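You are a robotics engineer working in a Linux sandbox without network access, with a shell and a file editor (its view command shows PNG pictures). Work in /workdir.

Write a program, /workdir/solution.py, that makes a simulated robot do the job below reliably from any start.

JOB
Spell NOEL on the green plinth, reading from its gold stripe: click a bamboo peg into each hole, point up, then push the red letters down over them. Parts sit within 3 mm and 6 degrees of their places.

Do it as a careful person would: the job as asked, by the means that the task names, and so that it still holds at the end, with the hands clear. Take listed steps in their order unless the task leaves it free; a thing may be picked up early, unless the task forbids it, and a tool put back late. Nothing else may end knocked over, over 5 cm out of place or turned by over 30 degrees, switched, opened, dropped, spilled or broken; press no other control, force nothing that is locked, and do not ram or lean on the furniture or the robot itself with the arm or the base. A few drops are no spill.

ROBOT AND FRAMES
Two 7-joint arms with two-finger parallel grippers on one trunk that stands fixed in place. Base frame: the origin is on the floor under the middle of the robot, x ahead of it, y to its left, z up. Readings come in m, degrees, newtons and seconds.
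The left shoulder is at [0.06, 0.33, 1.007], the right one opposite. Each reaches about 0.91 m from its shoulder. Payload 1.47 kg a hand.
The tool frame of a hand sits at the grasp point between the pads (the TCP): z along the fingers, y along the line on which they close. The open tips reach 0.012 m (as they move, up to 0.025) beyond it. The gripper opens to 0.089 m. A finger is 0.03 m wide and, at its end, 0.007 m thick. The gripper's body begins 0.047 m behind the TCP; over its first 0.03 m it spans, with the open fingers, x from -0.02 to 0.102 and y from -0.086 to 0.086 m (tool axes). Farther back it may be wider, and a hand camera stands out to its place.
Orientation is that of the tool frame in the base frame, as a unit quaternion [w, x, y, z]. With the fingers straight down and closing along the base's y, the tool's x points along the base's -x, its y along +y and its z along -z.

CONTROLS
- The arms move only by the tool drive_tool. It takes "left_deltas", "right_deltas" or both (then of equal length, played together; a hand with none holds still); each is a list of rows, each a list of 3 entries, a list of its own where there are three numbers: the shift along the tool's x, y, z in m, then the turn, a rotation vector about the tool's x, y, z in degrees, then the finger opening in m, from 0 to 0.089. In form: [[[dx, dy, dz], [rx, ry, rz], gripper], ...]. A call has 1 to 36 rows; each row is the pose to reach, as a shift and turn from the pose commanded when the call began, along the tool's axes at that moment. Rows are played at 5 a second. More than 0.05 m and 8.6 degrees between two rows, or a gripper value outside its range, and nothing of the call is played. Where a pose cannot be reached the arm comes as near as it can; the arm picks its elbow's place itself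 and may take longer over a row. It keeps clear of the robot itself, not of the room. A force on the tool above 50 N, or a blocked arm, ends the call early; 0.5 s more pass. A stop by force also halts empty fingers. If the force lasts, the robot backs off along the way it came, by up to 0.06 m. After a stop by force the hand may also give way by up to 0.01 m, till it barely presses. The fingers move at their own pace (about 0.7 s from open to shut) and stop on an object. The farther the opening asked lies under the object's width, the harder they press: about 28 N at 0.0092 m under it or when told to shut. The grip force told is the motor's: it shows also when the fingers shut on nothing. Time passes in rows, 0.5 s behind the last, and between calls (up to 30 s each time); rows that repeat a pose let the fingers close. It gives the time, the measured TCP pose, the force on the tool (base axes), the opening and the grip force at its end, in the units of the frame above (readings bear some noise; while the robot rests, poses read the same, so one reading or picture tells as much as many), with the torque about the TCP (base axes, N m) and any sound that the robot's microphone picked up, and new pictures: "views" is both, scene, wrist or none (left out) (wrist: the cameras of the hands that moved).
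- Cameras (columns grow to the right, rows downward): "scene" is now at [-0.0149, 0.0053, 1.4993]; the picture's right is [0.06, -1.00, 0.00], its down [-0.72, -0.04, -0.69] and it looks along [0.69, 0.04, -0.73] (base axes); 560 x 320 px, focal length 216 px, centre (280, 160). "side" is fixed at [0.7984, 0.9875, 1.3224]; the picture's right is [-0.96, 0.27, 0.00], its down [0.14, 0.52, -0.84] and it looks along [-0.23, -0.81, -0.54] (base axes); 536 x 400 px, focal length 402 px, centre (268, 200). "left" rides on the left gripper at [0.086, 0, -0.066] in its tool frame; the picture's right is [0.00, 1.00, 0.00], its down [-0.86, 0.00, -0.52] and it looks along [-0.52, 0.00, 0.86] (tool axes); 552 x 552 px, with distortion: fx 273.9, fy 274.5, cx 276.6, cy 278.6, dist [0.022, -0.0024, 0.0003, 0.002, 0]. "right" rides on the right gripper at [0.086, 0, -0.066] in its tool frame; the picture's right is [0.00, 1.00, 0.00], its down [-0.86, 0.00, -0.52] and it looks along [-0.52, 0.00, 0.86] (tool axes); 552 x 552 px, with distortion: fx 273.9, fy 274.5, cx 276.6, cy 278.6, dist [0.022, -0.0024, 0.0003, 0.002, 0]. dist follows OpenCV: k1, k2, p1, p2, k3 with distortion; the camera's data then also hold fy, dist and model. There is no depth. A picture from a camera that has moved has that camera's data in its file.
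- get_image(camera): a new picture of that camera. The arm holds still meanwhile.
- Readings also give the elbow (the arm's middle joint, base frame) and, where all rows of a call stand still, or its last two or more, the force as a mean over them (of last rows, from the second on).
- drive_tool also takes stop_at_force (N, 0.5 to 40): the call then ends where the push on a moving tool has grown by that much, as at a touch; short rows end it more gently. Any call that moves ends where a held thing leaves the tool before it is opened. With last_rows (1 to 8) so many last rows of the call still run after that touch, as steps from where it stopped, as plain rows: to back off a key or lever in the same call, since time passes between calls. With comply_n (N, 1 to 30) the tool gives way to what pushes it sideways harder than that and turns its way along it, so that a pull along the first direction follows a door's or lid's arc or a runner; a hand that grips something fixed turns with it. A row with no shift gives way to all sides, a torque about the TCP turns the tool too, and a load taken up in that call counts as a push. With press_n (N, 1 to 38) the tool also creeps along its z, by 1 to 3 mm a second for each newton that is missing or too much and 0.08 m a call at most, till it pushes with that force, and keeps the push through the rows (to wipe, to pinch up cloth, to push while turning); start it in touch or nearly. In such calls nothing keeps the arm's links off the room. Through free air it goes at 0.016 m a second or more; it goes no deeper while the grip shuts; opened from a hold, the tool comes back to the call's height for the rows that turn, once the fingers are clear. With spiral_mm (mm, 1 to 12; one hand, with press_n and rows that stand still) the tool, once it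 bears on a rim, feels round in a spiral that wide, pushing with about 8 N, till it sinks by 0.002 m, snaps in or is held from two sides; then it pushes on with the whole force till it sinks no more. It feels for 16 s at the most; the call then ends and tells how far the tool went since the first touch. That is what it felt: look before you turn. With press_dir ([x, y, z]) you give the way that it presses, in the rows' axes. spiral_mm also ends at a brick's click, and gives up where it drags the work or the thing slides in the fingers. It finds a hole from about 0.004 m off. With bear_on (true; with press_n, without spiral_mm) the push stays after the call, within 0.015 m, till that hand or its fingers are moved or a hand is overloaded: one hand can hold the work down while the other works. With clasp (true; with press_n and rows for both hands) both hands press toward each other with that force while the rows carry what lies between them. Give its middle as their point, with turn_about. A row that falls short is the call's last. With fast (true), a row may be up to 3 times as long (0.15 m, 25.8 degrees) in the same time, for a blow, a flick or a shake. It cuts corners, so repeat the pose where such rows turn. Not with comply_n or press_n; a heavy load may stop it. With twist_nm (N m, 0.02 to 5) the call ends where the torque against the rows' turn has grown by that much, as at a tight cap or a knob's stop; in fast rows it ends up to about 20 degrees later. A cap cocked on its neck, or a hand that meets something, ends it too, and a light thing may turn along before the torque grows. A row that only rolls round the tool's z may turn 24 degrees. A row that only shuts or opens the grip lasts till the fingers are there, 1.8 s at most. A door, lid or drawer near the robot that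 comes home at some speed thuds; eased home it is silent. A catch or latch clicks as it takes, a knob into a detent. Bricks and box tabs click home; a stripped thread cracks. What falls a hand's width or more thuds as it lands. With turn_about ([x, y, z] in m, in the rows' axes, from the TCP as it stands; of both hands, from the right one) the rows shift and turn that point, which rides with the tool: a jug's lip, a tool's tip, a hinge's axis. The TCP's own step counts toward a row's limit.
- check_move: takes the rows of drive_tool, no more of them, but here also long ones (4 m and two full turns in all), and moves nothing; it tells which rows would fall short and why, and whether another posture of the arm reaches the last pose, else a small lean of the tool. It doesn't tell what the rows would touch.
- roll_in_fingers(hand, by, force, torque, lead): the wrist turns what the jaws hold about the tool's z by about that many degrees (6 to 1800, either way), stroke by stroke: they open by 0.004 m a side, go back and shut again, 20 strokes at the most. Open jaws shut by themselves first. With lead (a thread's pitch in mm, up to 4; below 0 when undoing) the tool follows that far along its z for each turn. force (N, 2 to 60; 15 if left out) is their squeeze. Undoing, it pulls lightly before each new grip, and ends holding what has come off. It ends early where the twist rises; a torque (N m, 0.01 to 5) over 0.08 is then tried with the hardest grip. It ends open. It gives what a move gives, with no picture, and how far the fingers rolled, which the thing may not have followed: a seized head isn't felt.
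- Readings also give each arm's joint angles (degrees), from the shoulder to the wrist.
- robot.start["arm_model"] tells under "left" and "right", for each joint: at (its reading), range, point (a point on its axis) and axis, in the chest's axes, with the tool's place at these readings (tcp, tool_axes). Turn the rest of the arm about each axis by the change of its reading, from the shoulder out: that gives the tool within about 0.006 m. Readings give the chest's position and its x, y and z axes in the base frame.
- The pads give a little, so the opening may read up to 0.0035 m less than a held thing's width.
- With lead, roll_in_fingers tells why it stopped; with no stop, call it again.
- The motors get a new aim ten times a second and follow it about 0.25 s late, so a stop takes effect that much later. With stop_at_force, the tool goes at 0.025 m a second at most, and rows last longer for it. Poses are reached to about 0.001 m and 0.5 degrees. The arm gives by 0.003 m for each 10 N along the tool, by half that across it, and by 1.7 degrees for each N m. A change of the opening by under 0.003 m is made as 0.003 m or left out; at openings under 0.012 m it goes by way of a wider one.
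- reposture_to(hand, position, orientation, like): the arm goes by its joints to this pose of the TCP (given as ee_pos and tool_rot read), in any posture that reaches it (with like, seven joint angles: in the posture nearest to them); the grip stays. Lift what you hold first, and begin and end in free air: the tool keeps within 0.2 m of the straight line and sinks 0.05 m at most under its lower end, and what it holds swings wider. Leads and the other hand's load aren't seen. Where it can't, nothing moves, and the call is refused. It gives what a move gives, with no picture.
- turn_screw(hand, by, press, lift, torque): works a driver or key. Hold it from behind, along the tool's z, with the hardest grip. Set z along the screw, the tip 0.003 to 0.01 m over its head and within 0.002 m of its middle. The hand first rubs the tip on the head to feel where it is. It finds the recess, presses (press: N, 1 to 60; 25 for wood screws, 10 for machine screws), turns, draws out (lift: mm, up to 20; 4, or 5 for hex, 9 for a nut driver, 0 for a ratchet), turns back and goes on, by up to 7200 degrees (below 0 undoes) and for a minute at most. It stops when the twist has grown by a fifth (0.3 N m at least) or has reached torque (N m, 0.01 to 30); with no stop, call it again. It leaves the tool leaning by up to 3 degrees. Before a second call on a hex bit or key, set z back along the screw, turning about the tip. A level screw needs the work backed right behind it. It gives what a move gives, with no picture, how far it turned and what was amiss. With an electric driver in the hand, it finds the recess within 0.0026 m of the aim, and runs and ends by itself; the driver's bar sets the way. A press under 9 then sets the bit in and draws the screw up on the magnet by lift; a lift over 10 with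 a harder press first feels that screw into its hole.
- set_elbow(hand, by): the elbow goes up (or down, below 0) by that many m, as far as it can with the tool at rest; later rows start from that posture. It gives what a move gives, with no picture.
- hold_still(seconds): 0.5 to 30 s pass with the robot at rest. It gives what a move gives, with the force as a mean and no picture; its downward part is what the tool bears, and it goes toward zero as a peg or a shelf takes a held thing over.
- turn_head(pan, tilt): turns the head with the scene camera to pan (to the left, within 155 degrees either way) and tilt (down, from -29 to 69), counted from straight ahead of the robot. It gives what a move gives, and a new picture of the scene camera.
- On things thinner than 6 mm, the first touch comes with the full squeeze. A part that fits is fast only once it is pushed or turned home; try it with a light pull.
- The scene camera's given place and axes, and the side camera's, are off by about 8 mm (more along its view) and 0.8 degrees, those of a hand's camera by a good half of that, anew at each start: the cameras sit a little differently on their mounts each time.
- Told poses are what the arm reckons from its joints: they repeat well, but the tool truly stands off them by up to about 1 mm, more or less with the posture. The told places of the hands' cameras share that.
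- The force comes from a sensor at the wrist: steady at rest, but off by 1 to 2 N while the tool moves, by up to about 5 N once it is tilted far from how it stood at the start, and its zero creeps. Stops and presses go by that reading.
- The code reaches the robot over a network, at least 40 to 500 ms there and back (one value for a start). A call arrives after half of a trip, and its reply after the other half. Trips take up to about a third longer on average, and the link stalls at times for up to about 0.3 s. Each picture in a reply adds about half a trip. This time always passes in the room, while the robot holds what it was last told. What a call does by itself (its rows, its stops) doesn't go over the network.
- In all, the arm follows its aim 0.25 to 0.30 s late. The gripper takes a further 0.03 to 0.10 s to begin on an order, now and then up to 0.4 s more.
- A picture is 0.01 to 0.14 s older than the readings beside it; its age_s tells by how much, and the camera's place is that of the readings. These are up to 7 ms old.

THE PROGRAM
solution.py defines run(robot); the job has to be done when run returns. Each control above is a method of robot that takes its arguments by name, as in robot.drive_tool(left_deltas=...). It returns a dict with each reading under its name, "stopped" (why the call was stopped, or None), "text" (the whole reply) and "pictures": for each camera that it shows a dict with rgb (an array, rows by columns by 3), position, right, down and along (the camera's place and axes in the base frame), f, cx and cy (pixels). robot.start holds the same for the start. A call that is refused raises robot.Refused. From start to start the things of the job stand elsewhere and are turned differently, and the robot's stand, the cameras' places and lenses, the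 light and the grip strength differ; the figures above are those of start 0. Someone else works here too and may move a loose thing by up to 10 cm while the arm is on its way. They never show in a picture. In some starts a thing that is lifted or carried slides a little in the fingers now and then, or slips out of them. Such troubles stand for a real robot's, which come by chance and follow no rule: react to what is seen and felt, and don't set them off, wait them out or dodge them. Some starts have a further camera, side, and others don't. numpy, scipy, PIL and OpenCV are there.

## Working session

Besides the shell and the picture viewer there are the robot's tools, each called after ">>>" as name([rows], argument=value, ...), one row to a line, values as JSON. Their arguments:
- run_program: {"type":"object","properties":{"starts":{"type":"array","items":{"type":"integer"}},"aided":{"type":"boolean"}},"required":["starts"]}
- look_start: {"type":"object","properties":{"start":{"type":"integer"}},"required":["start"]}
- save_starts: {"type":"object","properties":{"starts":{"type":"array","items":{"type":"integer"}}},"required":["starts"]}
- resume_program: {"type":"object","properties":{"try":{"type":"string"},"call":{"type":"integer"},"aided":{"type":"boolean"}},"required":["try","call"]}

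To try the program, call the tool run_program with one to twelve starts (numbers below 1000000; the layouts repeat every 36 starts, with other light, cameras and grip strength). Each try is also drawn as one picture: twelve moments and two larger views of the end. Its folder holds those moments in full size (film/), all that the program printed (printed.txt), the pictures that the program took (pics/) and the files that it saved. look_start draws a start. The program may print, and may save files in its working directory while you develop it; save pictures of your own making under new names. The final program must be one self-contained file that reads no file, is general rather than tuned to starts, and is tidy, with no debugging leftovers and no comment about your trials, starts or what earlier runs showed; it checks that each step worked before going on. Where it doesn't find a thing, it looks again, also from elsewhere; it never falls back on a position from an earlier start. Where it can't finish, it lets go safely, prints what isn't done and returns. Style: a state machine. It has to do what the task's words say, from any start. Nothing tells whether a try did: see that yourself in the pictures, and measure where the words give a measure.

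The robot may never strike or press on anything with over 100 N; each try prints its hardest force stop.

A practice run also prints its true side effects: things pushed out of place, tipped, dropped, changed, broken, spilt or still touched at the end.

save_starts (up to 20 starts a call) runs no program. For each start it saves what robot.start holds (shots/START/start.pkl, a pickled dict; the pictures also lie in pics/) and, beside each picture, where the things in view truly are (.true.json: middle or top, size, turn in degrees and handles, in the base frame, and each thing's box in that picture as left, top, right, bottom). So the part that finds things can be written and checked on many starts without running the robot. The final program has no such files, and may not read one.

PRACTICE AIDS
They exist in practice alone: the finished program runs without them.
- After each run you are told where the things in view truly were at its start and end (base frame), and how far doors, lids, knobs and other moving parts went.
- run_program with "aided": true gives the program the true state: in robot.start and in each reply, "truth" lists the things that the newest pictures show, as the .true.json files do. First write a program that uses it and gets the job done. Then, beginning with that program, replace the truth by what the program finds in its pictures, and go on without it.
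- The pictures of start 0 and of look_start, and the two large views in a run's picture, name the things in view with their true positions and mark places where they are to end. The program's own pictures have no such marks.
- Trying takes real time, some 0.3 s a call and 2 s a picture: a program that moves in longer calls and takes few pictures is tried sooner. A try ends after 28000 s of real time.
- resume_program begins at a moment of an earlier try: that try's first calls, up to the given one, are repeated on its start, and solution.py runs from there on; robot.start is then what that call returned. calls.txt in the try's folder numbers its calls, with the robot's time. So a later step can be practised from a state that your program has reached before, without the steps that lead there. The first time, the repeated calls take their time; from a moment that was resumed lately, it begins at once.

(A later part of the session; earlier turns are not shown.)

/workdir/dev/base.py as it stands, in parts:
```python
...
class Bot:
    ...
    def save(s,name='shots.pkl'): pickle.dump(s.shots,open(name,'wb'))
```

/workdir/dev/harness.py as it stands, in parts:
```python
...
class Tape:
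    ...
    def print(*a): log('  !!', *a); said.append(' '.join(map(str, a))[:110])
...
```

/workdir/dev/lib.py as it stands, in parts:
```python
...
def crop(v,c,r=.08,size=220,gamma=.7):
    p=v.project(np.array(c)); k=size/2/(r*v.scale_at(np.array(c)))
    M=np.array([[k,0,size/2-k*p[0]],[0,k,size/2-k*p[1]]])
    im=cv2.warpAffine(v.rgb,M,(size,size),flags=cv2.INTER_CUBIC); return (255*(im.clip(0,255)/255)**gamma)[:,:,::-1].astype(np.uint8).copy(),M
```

View /workdir/runs/039_start223/film.png

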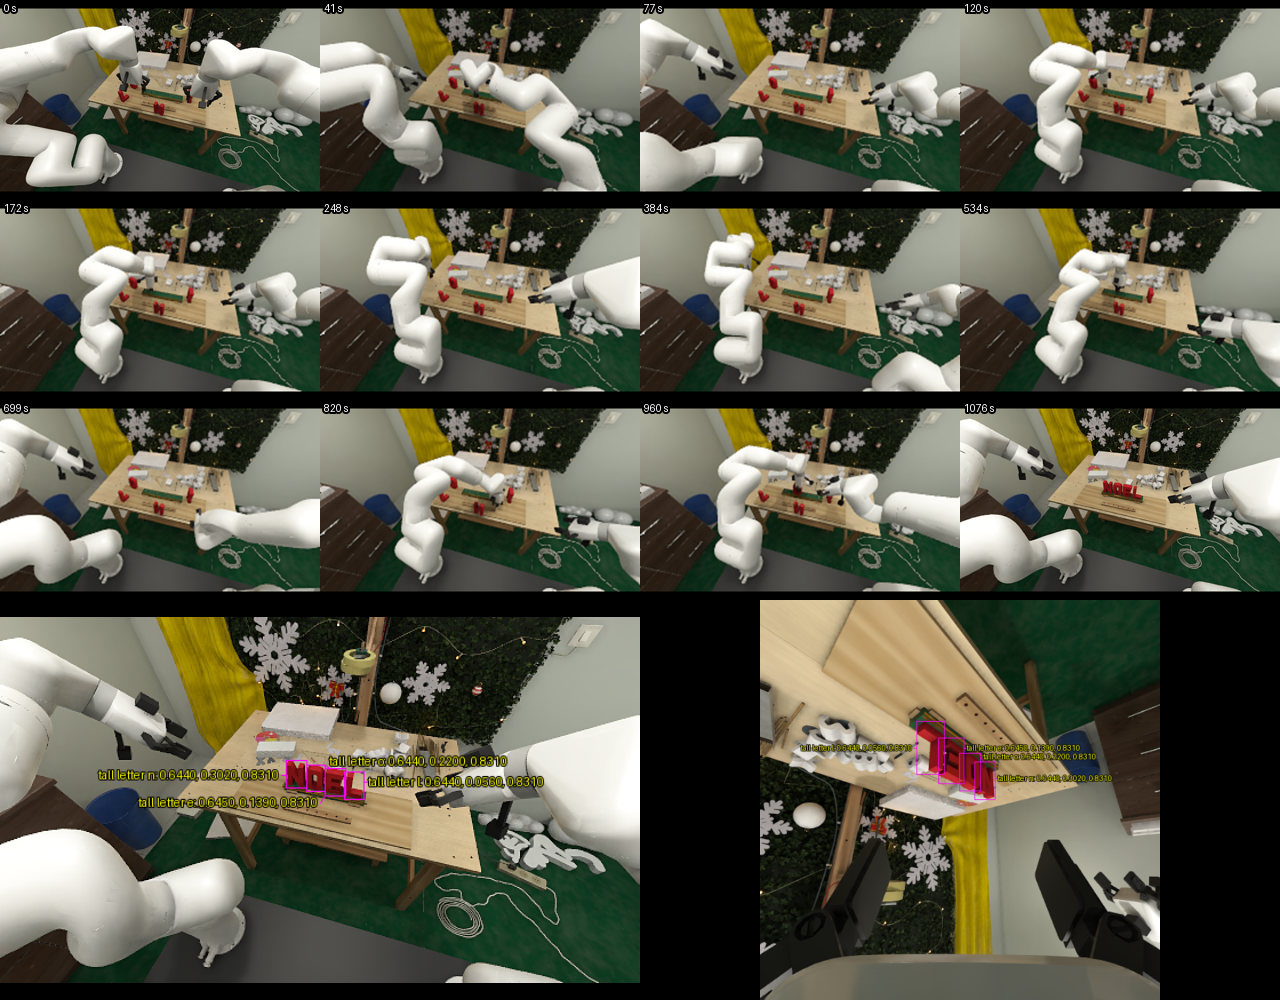

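>>> run_program(starts=[228,229,230,231,232,233,234,235,236,237,238,239], aided=false)

```text
start 228: the program ran to its end; ended at 697 s after 394 calls; force stops 0; side effects: none; picture: runs/040_start228/film.png
truly, at the start (base frame, m): tall letter n middle [0.614, -0.189, 0.807], turned -74.0 degrees; tall letter o middle [0.529, 0.145, 0.807], turned 76.0 degrees; tall letter e middle [0.747, -0.412, 0.755], turned -150.0 degrees; tall letter l middle [0.731, 0.308, 0.807], turned 95.0 degrees; bamboo peg middle [0.575, 0.15, 0.771], turned -90.0 degrees; bamboo peg middle [0.575, 0.11, 0.771], turned -90.0 degrees; bamboo peg middle [0.575, 0.07, 0.771], turned -90.0 degrees; bamboo peg middle [0.575, 0.03, 0.771], turned -90.0 degrees; bamboo peg middle [0.575, -0.01, 0.771], turned -90.0 degrees; bamboo peg middle [0.575, -0.05, 0.771], turned -90.0 degrees; bamboo peg middle [0.575, -0.09, 0.771], turned -90.0 degrees; sign kit board middle [0.635, 0.03, 0.752], turned -90.0 degrees; sign plinth middle [0.695, 0.03, 0.764], turned -90.0 degrees
truly, at the end (base frame, m): tall letter n middle [0.695, 0.153, 0.831], turned -90.0 degrees; tall letter o middle [0.695, 0.07, 0.831], turned 90.0 degrees; tall letter e middle [0.695, -0.012, 0.831], turned -90.0 degrees; tall letter l middle [0.695, -0.094, 0.831], turned -90.0 degrees; bamboo peg middle [0.695, 0.178, 0.776], turned -165.0 degrees; bamboo peg middle [0.695, 0.128, 0.777], turned -133.0 degrees; bamboo peg middle [0.695, 0.071, 0.776], turned -106.0 degrees; bamboo peg middle [0.695, 0.009, 0.776], turned -89.0 degrees; bamboo peg middle [0.695, -0.023, 0.776], turned -73.0 degrees; bamboo peg middle [0.695, -0.071, 0.776], turned -75.0 degrees; bamboo peg middle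 [0.695, -0.112, 0.776], turned -93.0 degrees
The E has slid in the fingers.
The E has slid in the fingers.
The E has slid in the fingers.
NOEL stands on its pegs.

start 229: the program ran to its end; ended at 966 s after 488 calls; force stops 0; side effects: none; picture: runs/040_start229/film.png
truly, at the start (base frame, m): tall letter n middle [0.685, -0.255, 0.755], turned 179.0 degrees; tall letter o middle [0.472, 0.297, 0.807], turned -74.0 degrees; tall letter e middle [0.581, -0.274, 0.775], turned 165.0 degrees; tall letter l middle [0.548, 0.414, 0.807], turned -23.0 degrees; bamboo peg middle [0.525, 0.3, 0.771], turned -90.0 degrees; bamboo peg middle [0.525, 0.26, 0.771], turned -90.0 degrees; bamboo peg middle [0.525, 0.22, 0.771], turned -90.0 degrees; bamboo peg middle [0.525, 0.18, 0.771], turned -90.0 degrees; bamboo peg middle [0.525, 0.14, 0.771], turned -90.0 degrees; bamboo peg middle [0.525, 0.1, 0.771], turned -90.0 degrees; bamboo peg middle [0.525, 0.06, 0.771], turned -90.0 degrees; sign kit board middle [0.585, 0.18, 0.752], turned -90.0 degrees; sign plinth middle [0.645, 0.18, 0.764], turned -90.0 degrees
truly, at the end (base frame, m): tall letter n middle [0.644, 0.302, 0.831], turned -90.0 degrees; tall letter o middle [0.644, 0.22, 0.831], turned -90.0 degrees; tall letter e middle [0.644, 0.138, 0.831], turned -90.0 degrees; tall letter l middle [0.644, 0.056, 0.831], turned -90.0 degrees; bamboo peg middle [0.644, 0.037, 0.776], turned -91.0 degrees; bamboo peg middle [0.644, 0.327, 0.776], turned -93.0 degrees; bamboo peg middle [0.644, 0.277, 0.777], turned -92.0 degrees; bamboo peg middle [0.644, 0.22, 0.776], turned -90.0 degrees; bamboo peg middle [0.644, 0.078, 0.776], turned -95.0 degrees; bamboo peg middle [0.644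, 0.126, 0.776], turned 109.0 degrees; bamboo peg middle [0.644, 0.158, 0.776], turned -74.0 degrees
The peg has slid far in the fingers.
The peg has slid far in the fingers.
CARRY: the left hand did not get there (stopped in row 8 (left hand): the held thing left the tool; the commanded pose is now the measured one)
The E has slid in the fingers.
The N has slid in the fingers.
The N has slid in the fingers.
NOEL stands on its pegs.

start 230: the program ran to its end; ended at 586 s after 329 calls; force stops 0; side effects: none; picture: runs/040_start230/film.png
truly, at the start (base frame, m): tall letter n middle [0.546, -0.24, 0.807], turned 149.0 degrees; tall letter o middle [0.459, 0.292, 0.807], turned -11.0 degrees; tall letter e middle [0.527, -0.316, 0.807], turned -146.0 degrees; tall letter l middle [0.566, 0.222, 0.807], turned 117.0 degrees; bamboo peg middle [0.475, 0.1, 0.771], turned -90.0 degrees; bamboo peg middle [0.475, 0.06, 0.771], turned -90.0 degrees; bamboo peg middle [0.475, 0.02, 0.771], turned -90.0 degrees; bamboo peg middle [0.475, -0.02, 0.771], turned -90.0 degrees; bamboo peg middle [0.475, -0.06, 0.771], turned -90.0 degrees; bamboo peg middle [0.475, -0.1, 0.771], turned -90.0 degrees; bamboo peg middle [0.475, -0.14, 0.771], turned -90.0 degrees; sign kit board middle [0.535, -0.02, 0.752], turned -90.0 degrees; sign plinth middle [0.595, -0.02, 0.764], turned -90.0 degrees
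truly, at the end (base frame, m): tall letter n middle [0.596, 0.102, 0.831], turned -90.0 degrees; tall letter o middle [0.596, 0.019, 0.831], turned -90.0 degrees; tall letter e middle [0.596, -0.063, 0.831], turned -90.0 degrees; tall letter l middle [0.596, -0.144, 0.831], turned -90.0 degrees; bamboo peg middle [0.596, 0.127, 0.776], turned -75.0 degrees; bamboo peg middle [0.596, 0.077, 0.776], turned -89.0 degrees; bamboo peg middle [0.596, 0.02, 0.777], turned -90.0 degrees; bamboo peg middle [0.596, -0.042, 0.776], turned -90.0 degrees; bamboo peg middle [0.596, -0.074, 0.776], turned -89.0 degrees; bamboo peg middle [0.596, -0.122, 0.777], turned -90.0 degrees; bamboo peg middle [0.596, -0.163, 0.777], turned -92.0 degrees
truly, parts that move: second pink pin box lid turns from 0 (shut) to 95 (open) degrees: -0 at the start, -0 to -0 on the way, -0 at the end
NOEL stands on its pegs.

start 231: the program ran to its end; ended at 666 s after 363 calls; force stops 0; side effects: none; picture: runs/040_start231/film.png
truly, at the start (base frame, m): tall letter n middle [0.577, -0.249, 0.807], turned 43.0 degrees; tall letter o middle [0.554, 0.368, 0.807], turned 127.0 degrees; tall letter e middle [0.68, -0.236, 0.807], turned -152.0 degrees; tall letter l middle [0.637, 0.269, 0.807], turned 39.0 degrees; bamboo peg middle [0.575, 0.15, 0.771], turned -90.0 degrees; bamboo peg middle [0.575, 0.11, 0.771], turned -90.0 degrees; bamboo peg middle [0.575, 0.07, 0.771], turned -90.0 degrees; bamboo peg middle [0.575, 0.03, 0.771], turned -90.0 degrees; bamboo peg middle [0.575, -0.01, 0.771], turned -90.0 degrees; bamboo peg middle [0.575, -0.05, 0.771], turned -90.0 degrees; bamboo peg middle [0.575, -0.09, 0.771], turned -90.0 degrees; sign kit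 board middle [0.635, 0.03, 0.752], turned -90.0 degrees
truly, at the end (base frame, m): tall letter n middle [0.695, 0.153, 0.831], turned -90.0 degrees; tall letter o middle [0.695, 0.071, 0.831], turned 90.0 degrees; tall letter e middle [0.695, -0.011, 0.831], turned -90.0 degrees; tall letter l middle [0.694, -0.093, 0.831], turned -90.0 degrees; bamboo peg middle [0.695, 0.178, 0.776], turned -88.0 degrees; bamboo peg middle [0.695, 0.128, 0.776], turned -87.0 degrees; bamboo peg middle [0.695, 0.071, 0.776], turned -87.0 degrees; bamboo peg middle [0.694, 0.009, 0.777], turned -86.0 degrees; bamboo peg middle [0.694, -0.023, 0.777], turned -92.0 degrees; bamboo peg middle [0.694, -0.071, 0.776], turned -106.0 degrees; bamboo peg middle [0.694, -0.112, 0.776], turned -92.0 degrees
The N has slid in the fingers.
NOEL stands on its pegs.

start 232: the program ran to its end; ended at 634 s after 335 calls; force stops 0; side effects: none; picture: runs/040_start232/film.png
truly, at the start (base frame, m): tall letter n middle [0.551, -0.051, 0.807], turned 95.0 degrees; tall letter o middle [0.573, 0.408, 0.807], turned -164.0 degrees; tall letter e middle [0.538, -0.164, 0.807], turned -5.0 degrees; tall letter l middle [0.53, 0.5, 0.807], turned -50.0 degrees; bamboo peg middle [0.525, 0.3, 0.771], turned -90.0 degrees; bamboo peg middle [0.525, 0.26, 0.771], turned -90.0 degrees; bamboo peg middle [0.525, 0.22, 0.771], turned -90.0 degrees; bamboo peg middle [0.525, 0.18, 0.771], turned -90.0 degrees; bamboo peg middle [0.525, 0.14, 0.771], turned -90.0 degrees; bamboo peg middle [0.525, 0.1, 0.771], turned -90.0 degrees; bamboo peg middle [0.525, 0.06, 0.771], turned -90.0 degrees; sign kit board middle [0.585, 0.18, 0.752], turned -90.0 degrees; sign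 plinth middle [0.645, 0.18, 0.764], turned -90.0 degrees
truly, at the end (base frame, m): tall letter n middle [0.644, 0.304, 0.831], turned -90.0 degrees; tall letter o middle [0.644, 0.222, 0.831], turned -90.0 degrees; tall letter e middle [0.644, 0.139, 0.831], turned -91.0 degrees; tall letter l middle [0.644, 0.058, 0.831], turned -90.0 degrees; bamboo peg middle [0.644, 0.279, 0.776], turned -102.0 degrees; bamboo peg middle [0.645, 0.159, 0.777], turned -89.0 degrees; bamboo peg middle [0.644, 0.127, 0.776], turned -89.0 degrees; bamboo peg middle [0.644, 0.08, 0.776], turned -89.0 degrees; bamboo peg middle [0.645, 0.039, 0.776], turned -89.0 degrees
NOEL stands on its pegs.

start 233: the program ran to its end; ended at 736 s after 356 calls; force stops 0; side effects: none; picture: runs/040_start233/film.png
truly, at the start (base frame, m): tall letter n middle [0.554, -0.312, 0.807], turned 85.0 degrees; tall letter o middle [0.498, 0.28, 0.807], turned -172.0 degrees; tall letter e middle [0.697, -0.256, 0.807], turned -33.0 degrees; tall letter l middle [0.527, 0.383, 0.807], turned -110.0 degrees; bamboo peg middle [0.525, 0.15, 0.771], turned -90.0 degrees; bamboo peg middle [0.525, 0.11, 0.771], turned -90.0 degrees; bamboo peg middle [0.525, 0.07, 0.771], turned -90.0 degrees; bamboo peg middle [0.525, 0.03, 0.771], turned -90.0 degrees; bamboo peg middle [0.525, -0.01, 0.771], turned -90.0 degrees; bamboo peg middle [0.525, -0.05, 0.771], turned -90.0 degrees; bamboo peg middle [0.525, -0.09, 0.771], turned -90.0 degrees; sign kit board middle [0.585, 0.03, 0.752], turned -90.0 degrees; sign plinth middle [0.645, 0.03, 0.764], turned -90.0 degrees; foam letter b middle [0.833, 0.006, 0.761], turned 171.0 degrees
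truly, at the end (base frame, m): tall letter n middle [0.645, 0.153, 0.831], turned -90.0 degrees; tall letter o middle [0.645, 0.071, 0.831], turned 90.0 degrees; tall letter e middle [0.646, -0.011, 0.831], turned -90.0 degrees; tall letter l middle [0.646, -0.093, 0.831], turned -90.0 degrees; bamboo peg middle [0.646, 0.178, 0.776], turned -89.0 degrees; bamboo peg middle [0.646, 0.128, 0.776], turned -89.0 degrees; bamboo peg middle [0.646, 0.071, 0.777], turned -89.0 degrees; bamboo peg middle [0.646, 0.009, 0.776], turned -89.0 degrees; bamboo peg middle [0.646, -0.023, 0.776], turned -88.0 degrees; bamboo peg middle [0.646, -0.071, 0.777], turned -89.0 degrees; bamboo peg middle [0.646, -0.112, 0.777], turned -91.0 degrees
truly, parts that move: second pink pin box lid turns from 0 (shut) to 95 (open) degrees: -0 at the start, -0 to -0 on the way, -0 at the end
NOEL stands on its pegs.

start 234: the program ran to its end; ended at 591 s after 345 calls; force stops 0; side effects: none; picture: runs/040_start234/film.png
truly, at the start (base frame, m): tall letter n middle [0.533, 0.055, 0.807], turned 86.0 degrees; tall letter o middle [0.498, 0.362, 0.807], turned -63.0 degrees; tall letter e middle [0.542, -0.182, 0.807], turned -20.0 degrees; tall letter l middle [0.588, 0.543, 0.807], turned -15.0 degrees; bamboo peg middle [0.475, 0.3, 0.771], turned -90.0 degrees; bamboo peg middle [0.475, 0.26, 0.771], turned -90.0 degrees; bamboo peg middle [0.475, 0.22, 0.771], turned -90.0 degrees; bamboo peg middle [0.475, 0.18, 0.771], turned -90.0 degrees; bamboo peg middle [0.475, 0.14, 0.771], turned -90.0 degrees; bamboo peg middle [0.475, 0.1, 0.771], turned -90.0 degrees; bamboo peg middle [0.475, 0.06, 0.771], turned -90.0 degrees; sign kit board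 middle [0.535, 0.18, 0.752], turned -90.0 degrees; sign plinth middle [0.595, 0.18, 0.764], turned -90.0 degrees; foam number three middle [0.808, -0.105, 0.762], turned 114.0 degrees; full stop template middle [0.783, 0.038, 0.74], turned -90.0 degrees; ballpoint pen middle [0.773, 0.087, 0.744], turned -180.0 degrees
truly, at the end (base frame, m): tall letter n middle [0.594, 0.302, 0.831], turned -91.0 degrees; tall letter o middle [0.593, 0.22, 0.831], turned -91.0 degrees; tall letter e middle [0.594, 0.138, 0.831], turned -90.0 degrees; tall letter l middle [0.594, 0.056, 0.831], turned -90.0 degrees; bamboo peg middle [0.593, 0.327, 0.776], turned -61.0 degrees; bamboo peg middle [0.594, 0.277, 0.776], turned -87.0 degrees; bamboo peg middle [0.594, 0.22, 0.777], turned -88.0 degrees; bamboo peg middle [0.594, 0.158, 0.776], turned -90.0 degrees; bamboo peg middle [0.594, 0.126, 0.776], turned -87.0 degrees; bamboo peg middle [0.594, 0.078, 0.776], turned -148.0 degrees
NOEL stands on its pegs.

start 235: the program ran to its end; ended at 846 s after 415 calls; force stops 0; side effects: none; picture: runs/040_start235/film.png
truly, at the start (base frame, m): tall letter n middle [0.619, -0.156, 0.807], turned -117.0 degrees; tall letter o middle [0.578, 0.195, 0.807], turned 95.0 degrees; tall letter e middle [0.738, -0.23, 0.807], turned -106.0 degrees; tall letter l middle [0.755, 0.388, 0.807], turned 104.0 degrees; bamboo peg middle [0.625, 0.2, 0.771], turned -90.0 degrees; bamboo peg middle [0.625, 0.16, 0.771], turned -90.0 degrees; bamboo peg middle [0.625, 0.12, 0.771], turned -90.0 degrees; bamboo peg middle [0.625, 0.08, 0.771], turned -90.0 degrees; bamboo peg middle [0.625, 0.04, 0.771], turned -90.0 degrees; bamboo peg middle [0.625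, 0.0, 0.771], turned -90.0 degrees; bamboo peg middle [0.625, -0.04, 0.771], turned -90.0 degrees; sign kit board middle [0.685, 0.08, 0.752], turned -90.0 degrees; sign plinth middle [0.745, 0.08, 0.764], turned -90.0 degrees
truly, at the end (base frame, m): tall letter n middle [0.745, 0.202, 0.831], turned -90.0 degrees; tall letter o middle [0.745, 0.12, 0.831], turned 90.0 degrees; tall letter e middle [0.745, 0.038, 0.831], turned -90.0 degrees; tall letter l middle [0.745, -0.044, 0.831], turned -90.0 degrees; bamboo peg middle [0.745, 0.227, 0.776], turned 15.0 degrees; bamboo peg middle [0.745, 0.177, 0.777], turned 3.0 degrees; bamboo peg middle [0.745, 0.12, 0.776], turned -119.0 degrees; bamboo peg middle [0.745, 0.058, 0.777], turned -88.0 degrees; bamboo peg middle [0.745, 0.026, 0.777], turned -61.0 degrees; bamboo peg middle [0.745, -0.022, 0.776], turned -91.0 degrees; bamboo peg middle [0.745, -0.063, 0.776], turned -93.0 degrees
NOEL stands on its pegs.

start 236: the program ran to its end; ended at 564 s after 342 calls; force stops 0; side effects: none; picture: runs/040_start236/film.png
truly, at the start (base frame, m): tall letter n middle [0.544, -0.188, 0.807], turned 10.0 degrees; tall letter o middle [0.488, 0.295, 0.807], turned -32.0 degrees; tall letter e middle [0.469, -0.268, 0.807], turned 97.0 degrees; tall letter l middle [0.633, 0.27, 0.807], turned 152.0 degrees; bamboo peg middle [0.475, 0.15, 0.771], turned -90.0 degrees; bamboo peg middle [0.475, 0.11, 0.771], turned -90.0 degrees; bamboo peg middle [0.475, 0.07, 0.771], turned -90.0 degrees; bamboo peg middle [0.475, 0.03, 0.771], turned -90.0 degrees; bamboo peg middle [0.475, -0.01, 0.771], turned -90.0 degrees; bamboo peg middle [0.475, -0.05, 0.771], turned -90.0 degrees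; bamboo peg middle [0.475, -0.09, 0.771], turned -90.0 degrees; sign kit board middle [0.535, 0.03, 0.752], turned -90.0 degrees; sign plinth middle [0.595, 0.03, 0.764], turned -90.0 degrees
truly, at the end (base frame, m): tall letter n middle [0.594, 0.153, 0.831], turned -90.0 degrees; tall letter o middle [0.594, 0.07, 0.831], turned -89.0 degrees; tall letter e middle [0.594, -0.012, 0.831], turned -90.0 degrees; tall letter l middle [0.594, -0.094, 0.831], turned -90.0 degrees; bamboo peg middle [0.594, 0.177, 0.776], turned -86.0 degrees; bamboo peg middle [0.594, 0.127, 0.776], turned -88.0 degrees; bamboo peg middle [0.594, 0.07, 0.776], turned -86.0 degrees; bamboo peg middle [0.594, 0.008, 0.776], turned -88.0 degrees; bamboo peg middle [0.594, -0.024, 0.776], turned -89.0 degrees; bamboo peg middle [0.594, -0.072, 0.777], turned -87.0 degrees; bamboo peg middle [0.594, -0.113, 0.777], turned -91.0 degrees
truly, parts that move: second pink pin box lid turns from 0 (shut) to 95 (open) degrees: -0 at the start, -0 to -0 on the way, -0 at the end
NOEL stands on its pegs.

start 237: the program ran to its end; ended at 976 s after 458 calls; force stops 0; side effects: none; picture: runs/040_start237/film.png
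truly, at the start (base frame, m): tall letter n middle [0.705, -0.284, 0.807], turned -98.0 degrees; tall letter o middle [0.641, 0.247, 0.807], turned 56.0 degrees; tall letter e middle [0.721, -0.096, 0.807], turned 89.0 degrees; tall letter l middle [0.712, 0.309, 0.807], turned -79.0 degrees; bamboo peg middle [0.675, 0.15, 0.771], turned -90.0 degrees; bamboo peg middle [0.675, 0.11, 0.771], turned -90.0 degrees; bamboo peg middle [0.675, 0.07, 0.771], turned -90.0 degrees; bamboo peg middle [0.675, 0.03, 0.771], turned -90.0 degrees; bamboo peg middle [0.675, -0.01, 0.771], turned -90.0 degrees; bamboo peg middle [0.675, -0.05, 0.771], turned -90.0 degrees; bamboo peg middle [0.675, -0.09, 0.771], turned -90.0 degrees
truly, at the end (base frame, m): tall letter n middle [0.795, 0.152, 0.831], turned 90.0 degrees; tall letter o middle [0.795, 0.07, 0.831], turned -89.0 degrees; tall letter e middle [0.794, -0.012, 0.831], turned -90.0 degrees; tall letter l middle [0.795, -0.095, 0.831], turned -90.0 degrees; bamboo peg middle [0.795, 0.177, 0.776], turned -119.0 degrees; bamboo peg middle [0.795, 0.127, 0.776], turned -87.0 degrees; bamboo peg middle [0.795, 0.07, 0.776], turned -89.0 degrees; bamboo peg middle [0.795, 0.008, 0.777], turned -99.0 degrees; bamboo peg middle [0.795, -0.024, 0.777], turned -74.0 degrees; bamboo peg middle [0.795, -0.072, 0.776], turned -83.0 degrees; bamboo peg middle [0.794, -0.113, 0.776], turned -91.0 degrees
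NOEL stands on its pegs.

start 238: the program ran to its end; ended at 667 s after 369 calls; force stops 0; side effects: none; picture: runs/040_start238/film.png
truly, at the start (base frame, m): tall letter n middle [0.705, -0.118, 0.807], turned -150.0 degrees; tall letter o middle [0.836, 0.331, 0.756], turned 84.0 degrees; tall letter e middle [0.61, -0.202, 0.807], turned -99.0 degrees; tall letter l middle [0.537, 0.436, 0.807], turned -99.0 degrees; bamboo peg middle [0.575, 0.25, 0.771], turned -90.0 degrees; bamboo peg middle [0.575, 0.21, 0.771], turned -90.0 degrees; bamboo peg middle [0.575, 0.17, 0.771], turned -90.0 degrees; bamboo peg middle [0.575, 0.13, 0.771], turned -90.0 degrees; bamboo peg middle [0.575, 0.09, 0.771], turned -90.0 degrees; bamboo peg middle [0.575, 0.05, 0.771], turned -90.0 degrees; bamboo peg middle [0.575, 0.01, 0.771], turned -90.0 degrees; sign kit board middle [0.635, 0.13, 0.752], turned -90.0 degrees; sign plinth middle [0.695, 0.13, 0.764], turned -90.0 degrees
truly, at the end (base frame, m): tall letter n middle [0.696, 0.252, 0.831], turned -90.0 degrees; tall letter o middle [0.695, 0.17, 0.831], turned 90.0 degrees; tall letter e middle [0.696, 0.088, 0.831], turned -90.0 degrees; tall letter l middle [0.695, 0.006, 0.831], turned -90.0 degrees; bamboo peg middle [0.695, 0.17, 0.776], turned -88.0 degrees; bamboo peg middle [0.696, 0.108, 0.777], turned -88.0 degrees; bamboo peg middle [0.695, 0.076, 0.777], turned -88.0 degrees; bamboo peg middle [0.695, 0.028, 0.776], turned -88.0 degrees; bamboo peg middle [0.695, -0.013, 0.776], turned -89.0 degrees
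truly, parts that move: first yellow pin box lid turns from 0 (shut) to 95 (open) degrees: -0 at the start, -0 to -0 on the way, -0 at the end; second pink pin box lid turns from 0 (shut) to 95 (open) degrees: -0 at the start, -0 to -0 on the way, -0 at the end; second yellow pin box lid turns from 0 (shut) to 95 (open) degrees: -0 at the start, -0 to -0 on the way, -0 at the end
The O has slid in the fingers.
The O has slid in the fingers.
NOEL stands on its pegs.

start 239: the program ran to its end; ended at 566 s after 343 calls; force stops 0; side effects: none; picture: runs/040_start239/film.png
truly, at the start (base frame, m): tall letter n middle [0.471, -0.3, 0.807], turned -105.0 degrees; tall letter o middle [0.572, 0.142, 0.807], turned 78.0 degrees; tall letter e middle [0.663, -0.279, 0.807], turned 112.0 degrees; tall letter l middle [0.67, 0.242, 0.807], turned 54.0 degrees; bamboo peg middle [0.525, 0.1, 0.771], turned -90.0 degrees; bamboo peg middle [0.525, 0.06, 0.771], turned -90.0 degrees; bamboo peg middle [0.525, 0.02, 0.771], turned -90.0 degrees; bamboo peg middle [0.525, -0.02, 0.771], turned -90.0 degrees; bamboo peg middle [0.525, -0.06, 0.771], turned -90.0 degrees; bamboo peg middle [0.525, -0.1, 0.771], turned -90.0 degrees; bamboo peg middle [0.525, -0.14, 0.771], turned -90.0 degrees; sign kit board middle [0.585, -0.02, 0.752], turned -90.0 degrees; sign plinth middle [0.645, -0.02, 0.764], turned -90.0 degrees
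truly, at the end (base frame, m): tall letter n middle [0.644, 0.103, 0.831], turned -90.0 degrees; tall letter o middle [0.645, 0.02, 0.831], turned 90.0 degrees; tall letter e middle [0.645, -0.062, 0.831], turned -90.0 degrees; tall letter l middle [0.645, -0.144, 0.831], turned -90.0 degrees; bamboo peg middle [0.644, 0.127, 0.776], turned -13.0 degrees; bamboo peg middle [0.645, 0.077, 0.776], turned -88.0 degrees; bamboo peg middle [0.645, 0.02, 0.776], turned -90.0 degrees; bamboo peg middle [0.645, -0.042, 0.776], turned -90.0 degrees; bamboo peg middle [0.645, -0.074, 0.776], turned -83.0 degrees; bamboo peg middle [0.645, -0.122, 0.776], turned -91.0 degrees; bamboo peg middle [0.645, -0.163, 0.776], turned -120.0 degrees
truly, parts that move: second pink pin box lid turns from 0 (shut) to 95 (open) degrees: -0 at the start, -0 to -0 on the way, -0 at the end
NOEL stands on its pegs.
```

View /workdir/runs/040_start237/film.png

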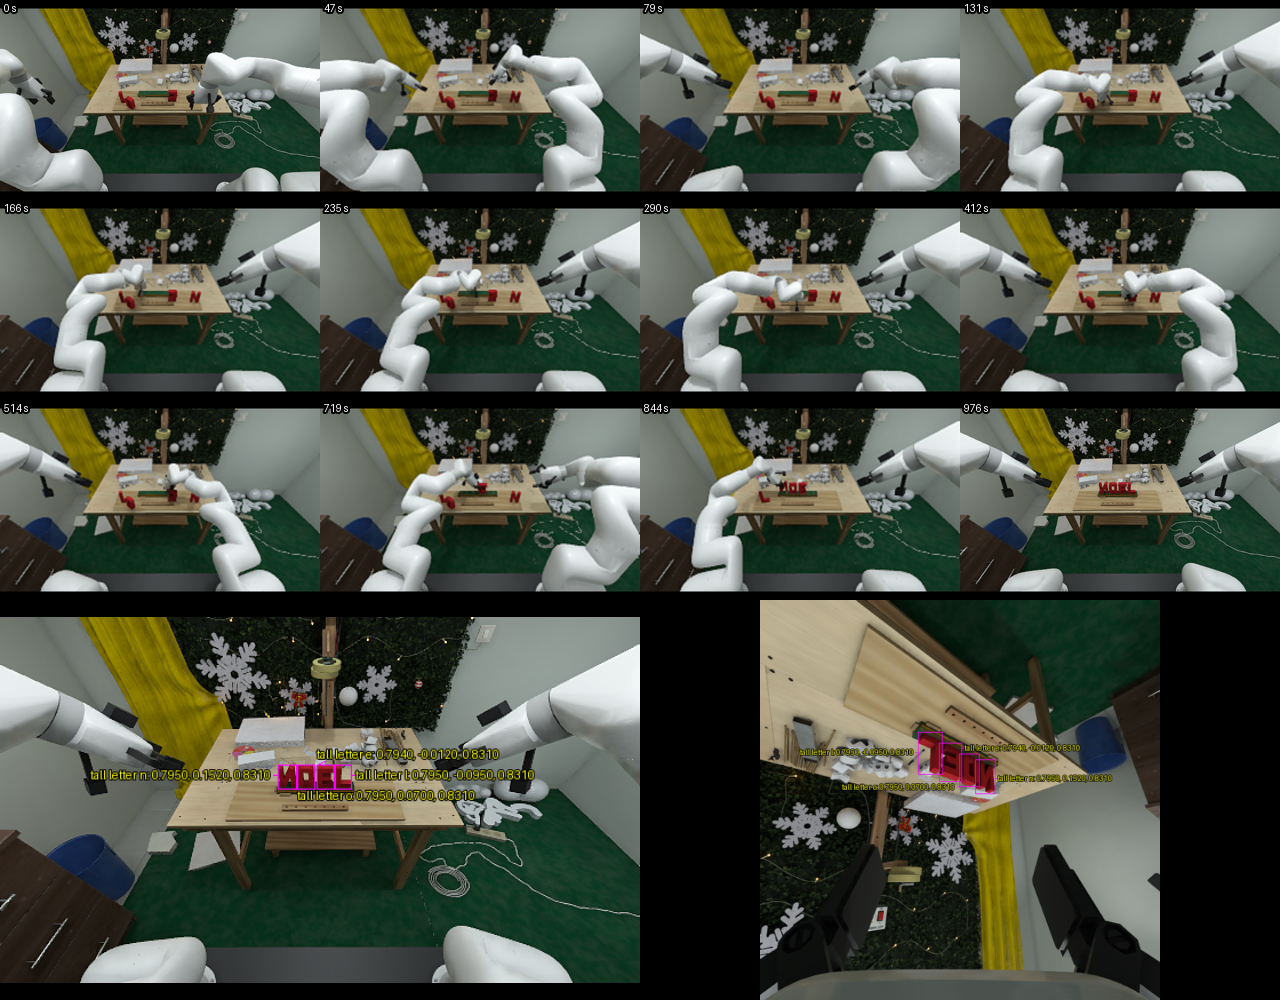

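```bash
cd /workdir; ls runs/040_start237/pics | tail -30; ls runs/040_start237/film; cat runs/040_start237/printed.txt; wc -l runs/040_start237/calls.txt; ls src dev
```

```text
449_left.json
449_left.png
450_right.json
450_right.png
455_left.json
455_left.png
463_left.json
463_left.png
464_right.json
464_right.png
470_left.json
470_left.png
471_right.json
471_right.png
478_right.json
478_right.png
484_left.json
484_left.png
485_right.json
485_right.png
493_left.json
493_left.png
494_right.json
494_right.png
499_left.json
499_left.png
502_left.json
502_left.png
507_right.json
507_right.png
00_0s.png
01_47s.png
02_79s.png
03_131s.png
04_166s.png
05_235s.png
06_290s.png
07_412s.png
08_514s.png
09_719s.png
10_844s.png
11_976s.png
NOEL stands on its pegs.
458 runs/040_start237/calls.txt
dev:
ba.py
base.py
cl.npy
ctx.py
e1.py
e2.py
e3.py
e4.py
e5.py
e6.py
edit.py
flow.py
harness.py
lib.py
loc.py
moved.py
o_entry.py
o_only.py
o_pegs.py
o_press.py
o_rack.py
o_skew.py
o_wall.py
p.py
pegflow.sh
presses.py
q.py
r2.py
rect.py
s1.py
show.py
t1.py
t2.py
t20.py
t21.py
t22.py
t23.py
t3.py
t30.py
t31.py
t32.py
t33.py
t34.py
t35.py
t4.py
t40.py
t41.py
t42.py
t43.py
t44.py
t45.py
t46.py
t47.py
t48.py
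t49.py
t5.py
t50.py
t51.py
t52.py
t53.py
t54.py
t55.py
t56.py
t57.py
t58.py
t59.py
t6.py
t60.py
t61.py
t62.py
t63.py
t64.py
t65.py
t66.py
t67.py
t68.py
t69.py
t7.py
t70.py
t71.py
t72.py
t73.py
t74.py
t75.py
t76.py
t77.py
t78.py
t8.py
tape.py
touches.py
view.py
x1.py
x2.py
x3.py

src:
a_geometry.py
b_arm.py
c_view.py
d_plinth.py
e_solids.py
f_things.py
g_room.py
h_plans.py
i_scene.py
j_job.py
```

```bash
cd /workdir; python3 -c "
from PIL import Image
import glob
a=Image.open('runs/040_start237/film/11_976s.png'); b=Image.open('runs/040_start237/film/00_0s.png'); print(a.size)
w,h=a.size
box=(int(w*.30),int(h*.30),int(w*.70),int(h*.62))
A=a.crop(box).resize((900,int(900*(box[3]-box[1])/(box[2]-box[0]))),Image.LANCZOS)
B=Image.open('runs/040_start237/film/02_79s.png').crop(box).resize(A.size,Image.LANCZOS)
o=Image.new('RGB',(900,A.size[1]*2)); o.paste(B,(0,0)); o.paste(A,(0,A.size[1])); o.save('/tmp/z237.png')
"; wc -l src/*.py; cat src/e_solids.py
```

```text
(640, 400)
   171 src/a_geometry.py
   226 src/b_arm.py
   148 src/c_view.py
   106 src/d_plinth.py
   132 src/e_solids.py
   317 src/f_things.py
   139 src/g_room.py
   299 src/h_plans.py
   292 src/i_scene.py
   674 src/j_job.py
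  2504 total
# ---------------------------------------------------------------------------- fitting solids to pictures

def silhouette(view, things):
    """Mask of things, each a pair of a solid (with convex pieces) and a pose, which may squash it."""
    mask = np.zeros(view.shape, np.uint8)
    for solid, frame in things:
        for piece in solid.pieces:
            corners = apply(frame, piece)
            if view.depths(corners).min() > 0.01:
                hull = cv2.convexHull(np.rint(view.project(corners) * 16).astype(np.int32))
                cv2.fillConvexPoly(mask, hull, 1, shift=4)
    return mask


def outline(view, solid, frame):
    """Points along the outlines of a solid's pieces, and the outward normals in the picture."""
    points, normals = [np.zeros((0, 3))], [np.zeros((0, 2))]
    for piece in solid.pieces:
        corners = apply(frame, piece)
        if view.depths(corners).min() > 0.01:
            pixels = view.project(corners)
            first = cv2.convexHull(pixels.astype(np.float32), returnPoints=False)[:, 0]
            second = np.roll(first, -1)
            edges = corners[second] - corners[first]
            counts = np.ceil(np.linalg.norm(edges, axis=1) / (5 * solid.grain)).astype(int)
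            edge = np.repeat(np.arange(len(counts)), counts)
            share = (np.arange(len(edge)) - (np.cumsum(counts) - counts)[edge] + 0.5) / counts[edge]
            points.append(corners[first][edge] + share[:, None] * edges[edge])
            normals.append(unit((pixels[second] - pixels[first])[edge, ::-1] * [1, -1]))
    return np.vstack(points), np.vstack(normals)


def stiffness(lengths, angles, axes=np.eye(3), pivot=0 * Z):
    """For a pose that may give by these lengths along, and these angles about, three axes through a pivot."""
    lever = np.eye(6)
    lever[:3, 3:] = np.cross(np.eye(3), pivot).T
    basis = np.kron(np.eye(2), axes.T) @ lever
    return basis.T @ np.diag(np.r_[lengths, np.radians(angles)] ** -2.0) @ basis


FAST = stiffness((0.05 * MM,) * 3, (0.05,) * 3)
UPRIGHT = stiffness((2 * MM, 2 * MM, 6 * MM), (0.5,) * 3)
AT_REST = stiffness((0.02, 0.02, 0.5 * MM), (0.3, 0.3, 20))
ANYHOW = stiffness((0.02, 0.02, 0.02), (20, 20, 20))


class Evidence:
    """What some views show of one colour, apart from what other known things explain."""

    def __init__(self, views, colour, others=()):
        self.views, self.images = views, []
        for view in views:
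            image = getattr(view, colour)
            self.images.append(np.where(grown(silhouette(view, others), 2), np.minimum(image, 0), image))

    def compare(self, solid, frame):
        """Areas over all views: the silhouette on the colour, off it, and the colour right beside it."""
        totals = np.zeros(3)
        for view, image in zip(self.views, self.images):
            mask = silhouette(view, [(solid, frame)])
            left, top, width, height = cv2.boundingRect(mask)
            if width:
                scale = view.scale_at(frame[:3, 3])
                near, far = (min(round(size * solid.grain * scale + 1), 40) for size in (1, 5))
                window = np.s_[max(top - far, 0):top + height + far, max(left - far, 0):left + width + far]
                mask, part = mask[window], image[window]
                inner, beside = cv2.erode(mask, disc(near)), grown(mask, far) & ~grown(mask, near)
                totals += np.array([(part.clip(0) * mask).sum(), -(part.clip(None, 0) * inner).sum(),
                                    (part.clip(0) * beside).sum()]) / max(scale, 700) ** 2
        return totals

    def gain(self, solid, frame):
        return self.compare(solid, frame) @ [1, -2, -1]

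    def misfit(self, solid, frame):
        """The share of the silhouettes that is wrong; None if too little of them is in sight."""
        on, off, beside = self.compare(solid, frame)
        return (off + beside) / (on + off) if on + off > solid.least_area else None

    def fits(self, solid, frame, tolerance):
        misfit = self.misfit(solid, frame)
        return misfit is not None and misfit < tolerance

    def edge_equations(self, solid, frame, reach):
        """How far the silhouettes' edges are from the colour's edges, and how a move changes that."""
        slopes, gaps = [], []
        for view, image in zip(self.views, self.images):
            points, normals = outline(view, solid, frame)
            pixels, scales, rows = view.project(points), view.scale_at(points), np.arange(len(points))
            steps = np.linspace(-1, 1, 25) * np.maximum(reach * scales, 3)[:, None]
            profiles = sample(image, pixels[:, None] + steps[..., None] * normals[:, None])
            last = np.cumsum(profiles - 0.3 * np.linspace(-1, 1, 25), axis=1).argmax(1).clip(0, 23)
            inside, outside = profiles[rows, last], profiles[rows, last + 1]
            across = steps[rows, last] + np.clip(inside / (inside - outside + 1e-6), -1, 2) * steps[:, 13]
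            edge = pixels + across[:, None] * normals
            own = silhouette(view, [(solid, frame)]).astype(np.float32)
            good = ((sample(own, pixels + 2 * normals) < 0.3) & (sample(image, edge - 2 * normals) > 0.5)
                    & (sample(image, edge + 2 * normals) < -0.1))
            ahead = -((pixels - view.centre) * normals).sum(1, keepdims=True) / view.focal[0]
            pushes = np.hstack([normals, ahead]) @ view.camera[:3, :3].T
            weights = good / np.hypot(0.7 / scales, solid.grain / 2) / 3
            slopes.append(np.hstack([pushes, np.cross(points - frame[:3, 3], pushes)]) * weights[:, None])
            gaps.append(across / scales * weights)
        return np.vstack(slopes), np.concatenate(gaps)

    def refine(self, solid, frame, hold, reaches=(9, 7, 5, 3, 2)):
        """Move a pose until its silhouettes fit; a stiffness holds it to where it began."""
        moved = np.zeros(6)
        for reach in reaches:
            slopes, gaps = self.edge_equations(solid, frame, reach * solid.grain)
            step = np.zeros(6)
            for _ in range(3):
                trust = slopes.T / (1 + ((gaps - slopes @ step) / (0.22 * reach)) ** 2)
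                step = np.linalg.solve(trust @ slopes + hold, trust @ gaps - hold @ moved)
            moved += step
            frame = pose(frame[:3, 3] + step[:3], nudge(step)[:3, :3] @ frame[:3, :3])
        return frame

    def best(self, solid, guesses, hold):
        """The best of several refined guesses."""
        fits = [self.refine(solid, guess, hold, (9, 9, 7, 5, 3, 2)) for guess in guesses]
        return max(fits, key=lambda frame: self.gain(solid, frame))

    def carve(self, points, slack):
        """Indices of the points that no view shows off the colour, and how many show them on it."""
        kept, votes = np.arange(len(points)), np.zeros(len(points))
        for view, image in zip(self.views, self.images):
            seen = view.sample(cv2.dilate(image, disc(slack)), points[kept])
            kept, votes = kept[seen > -0.5], (votes + (seen > 0.5))[seen > -0.5]
        return kept, votes
```

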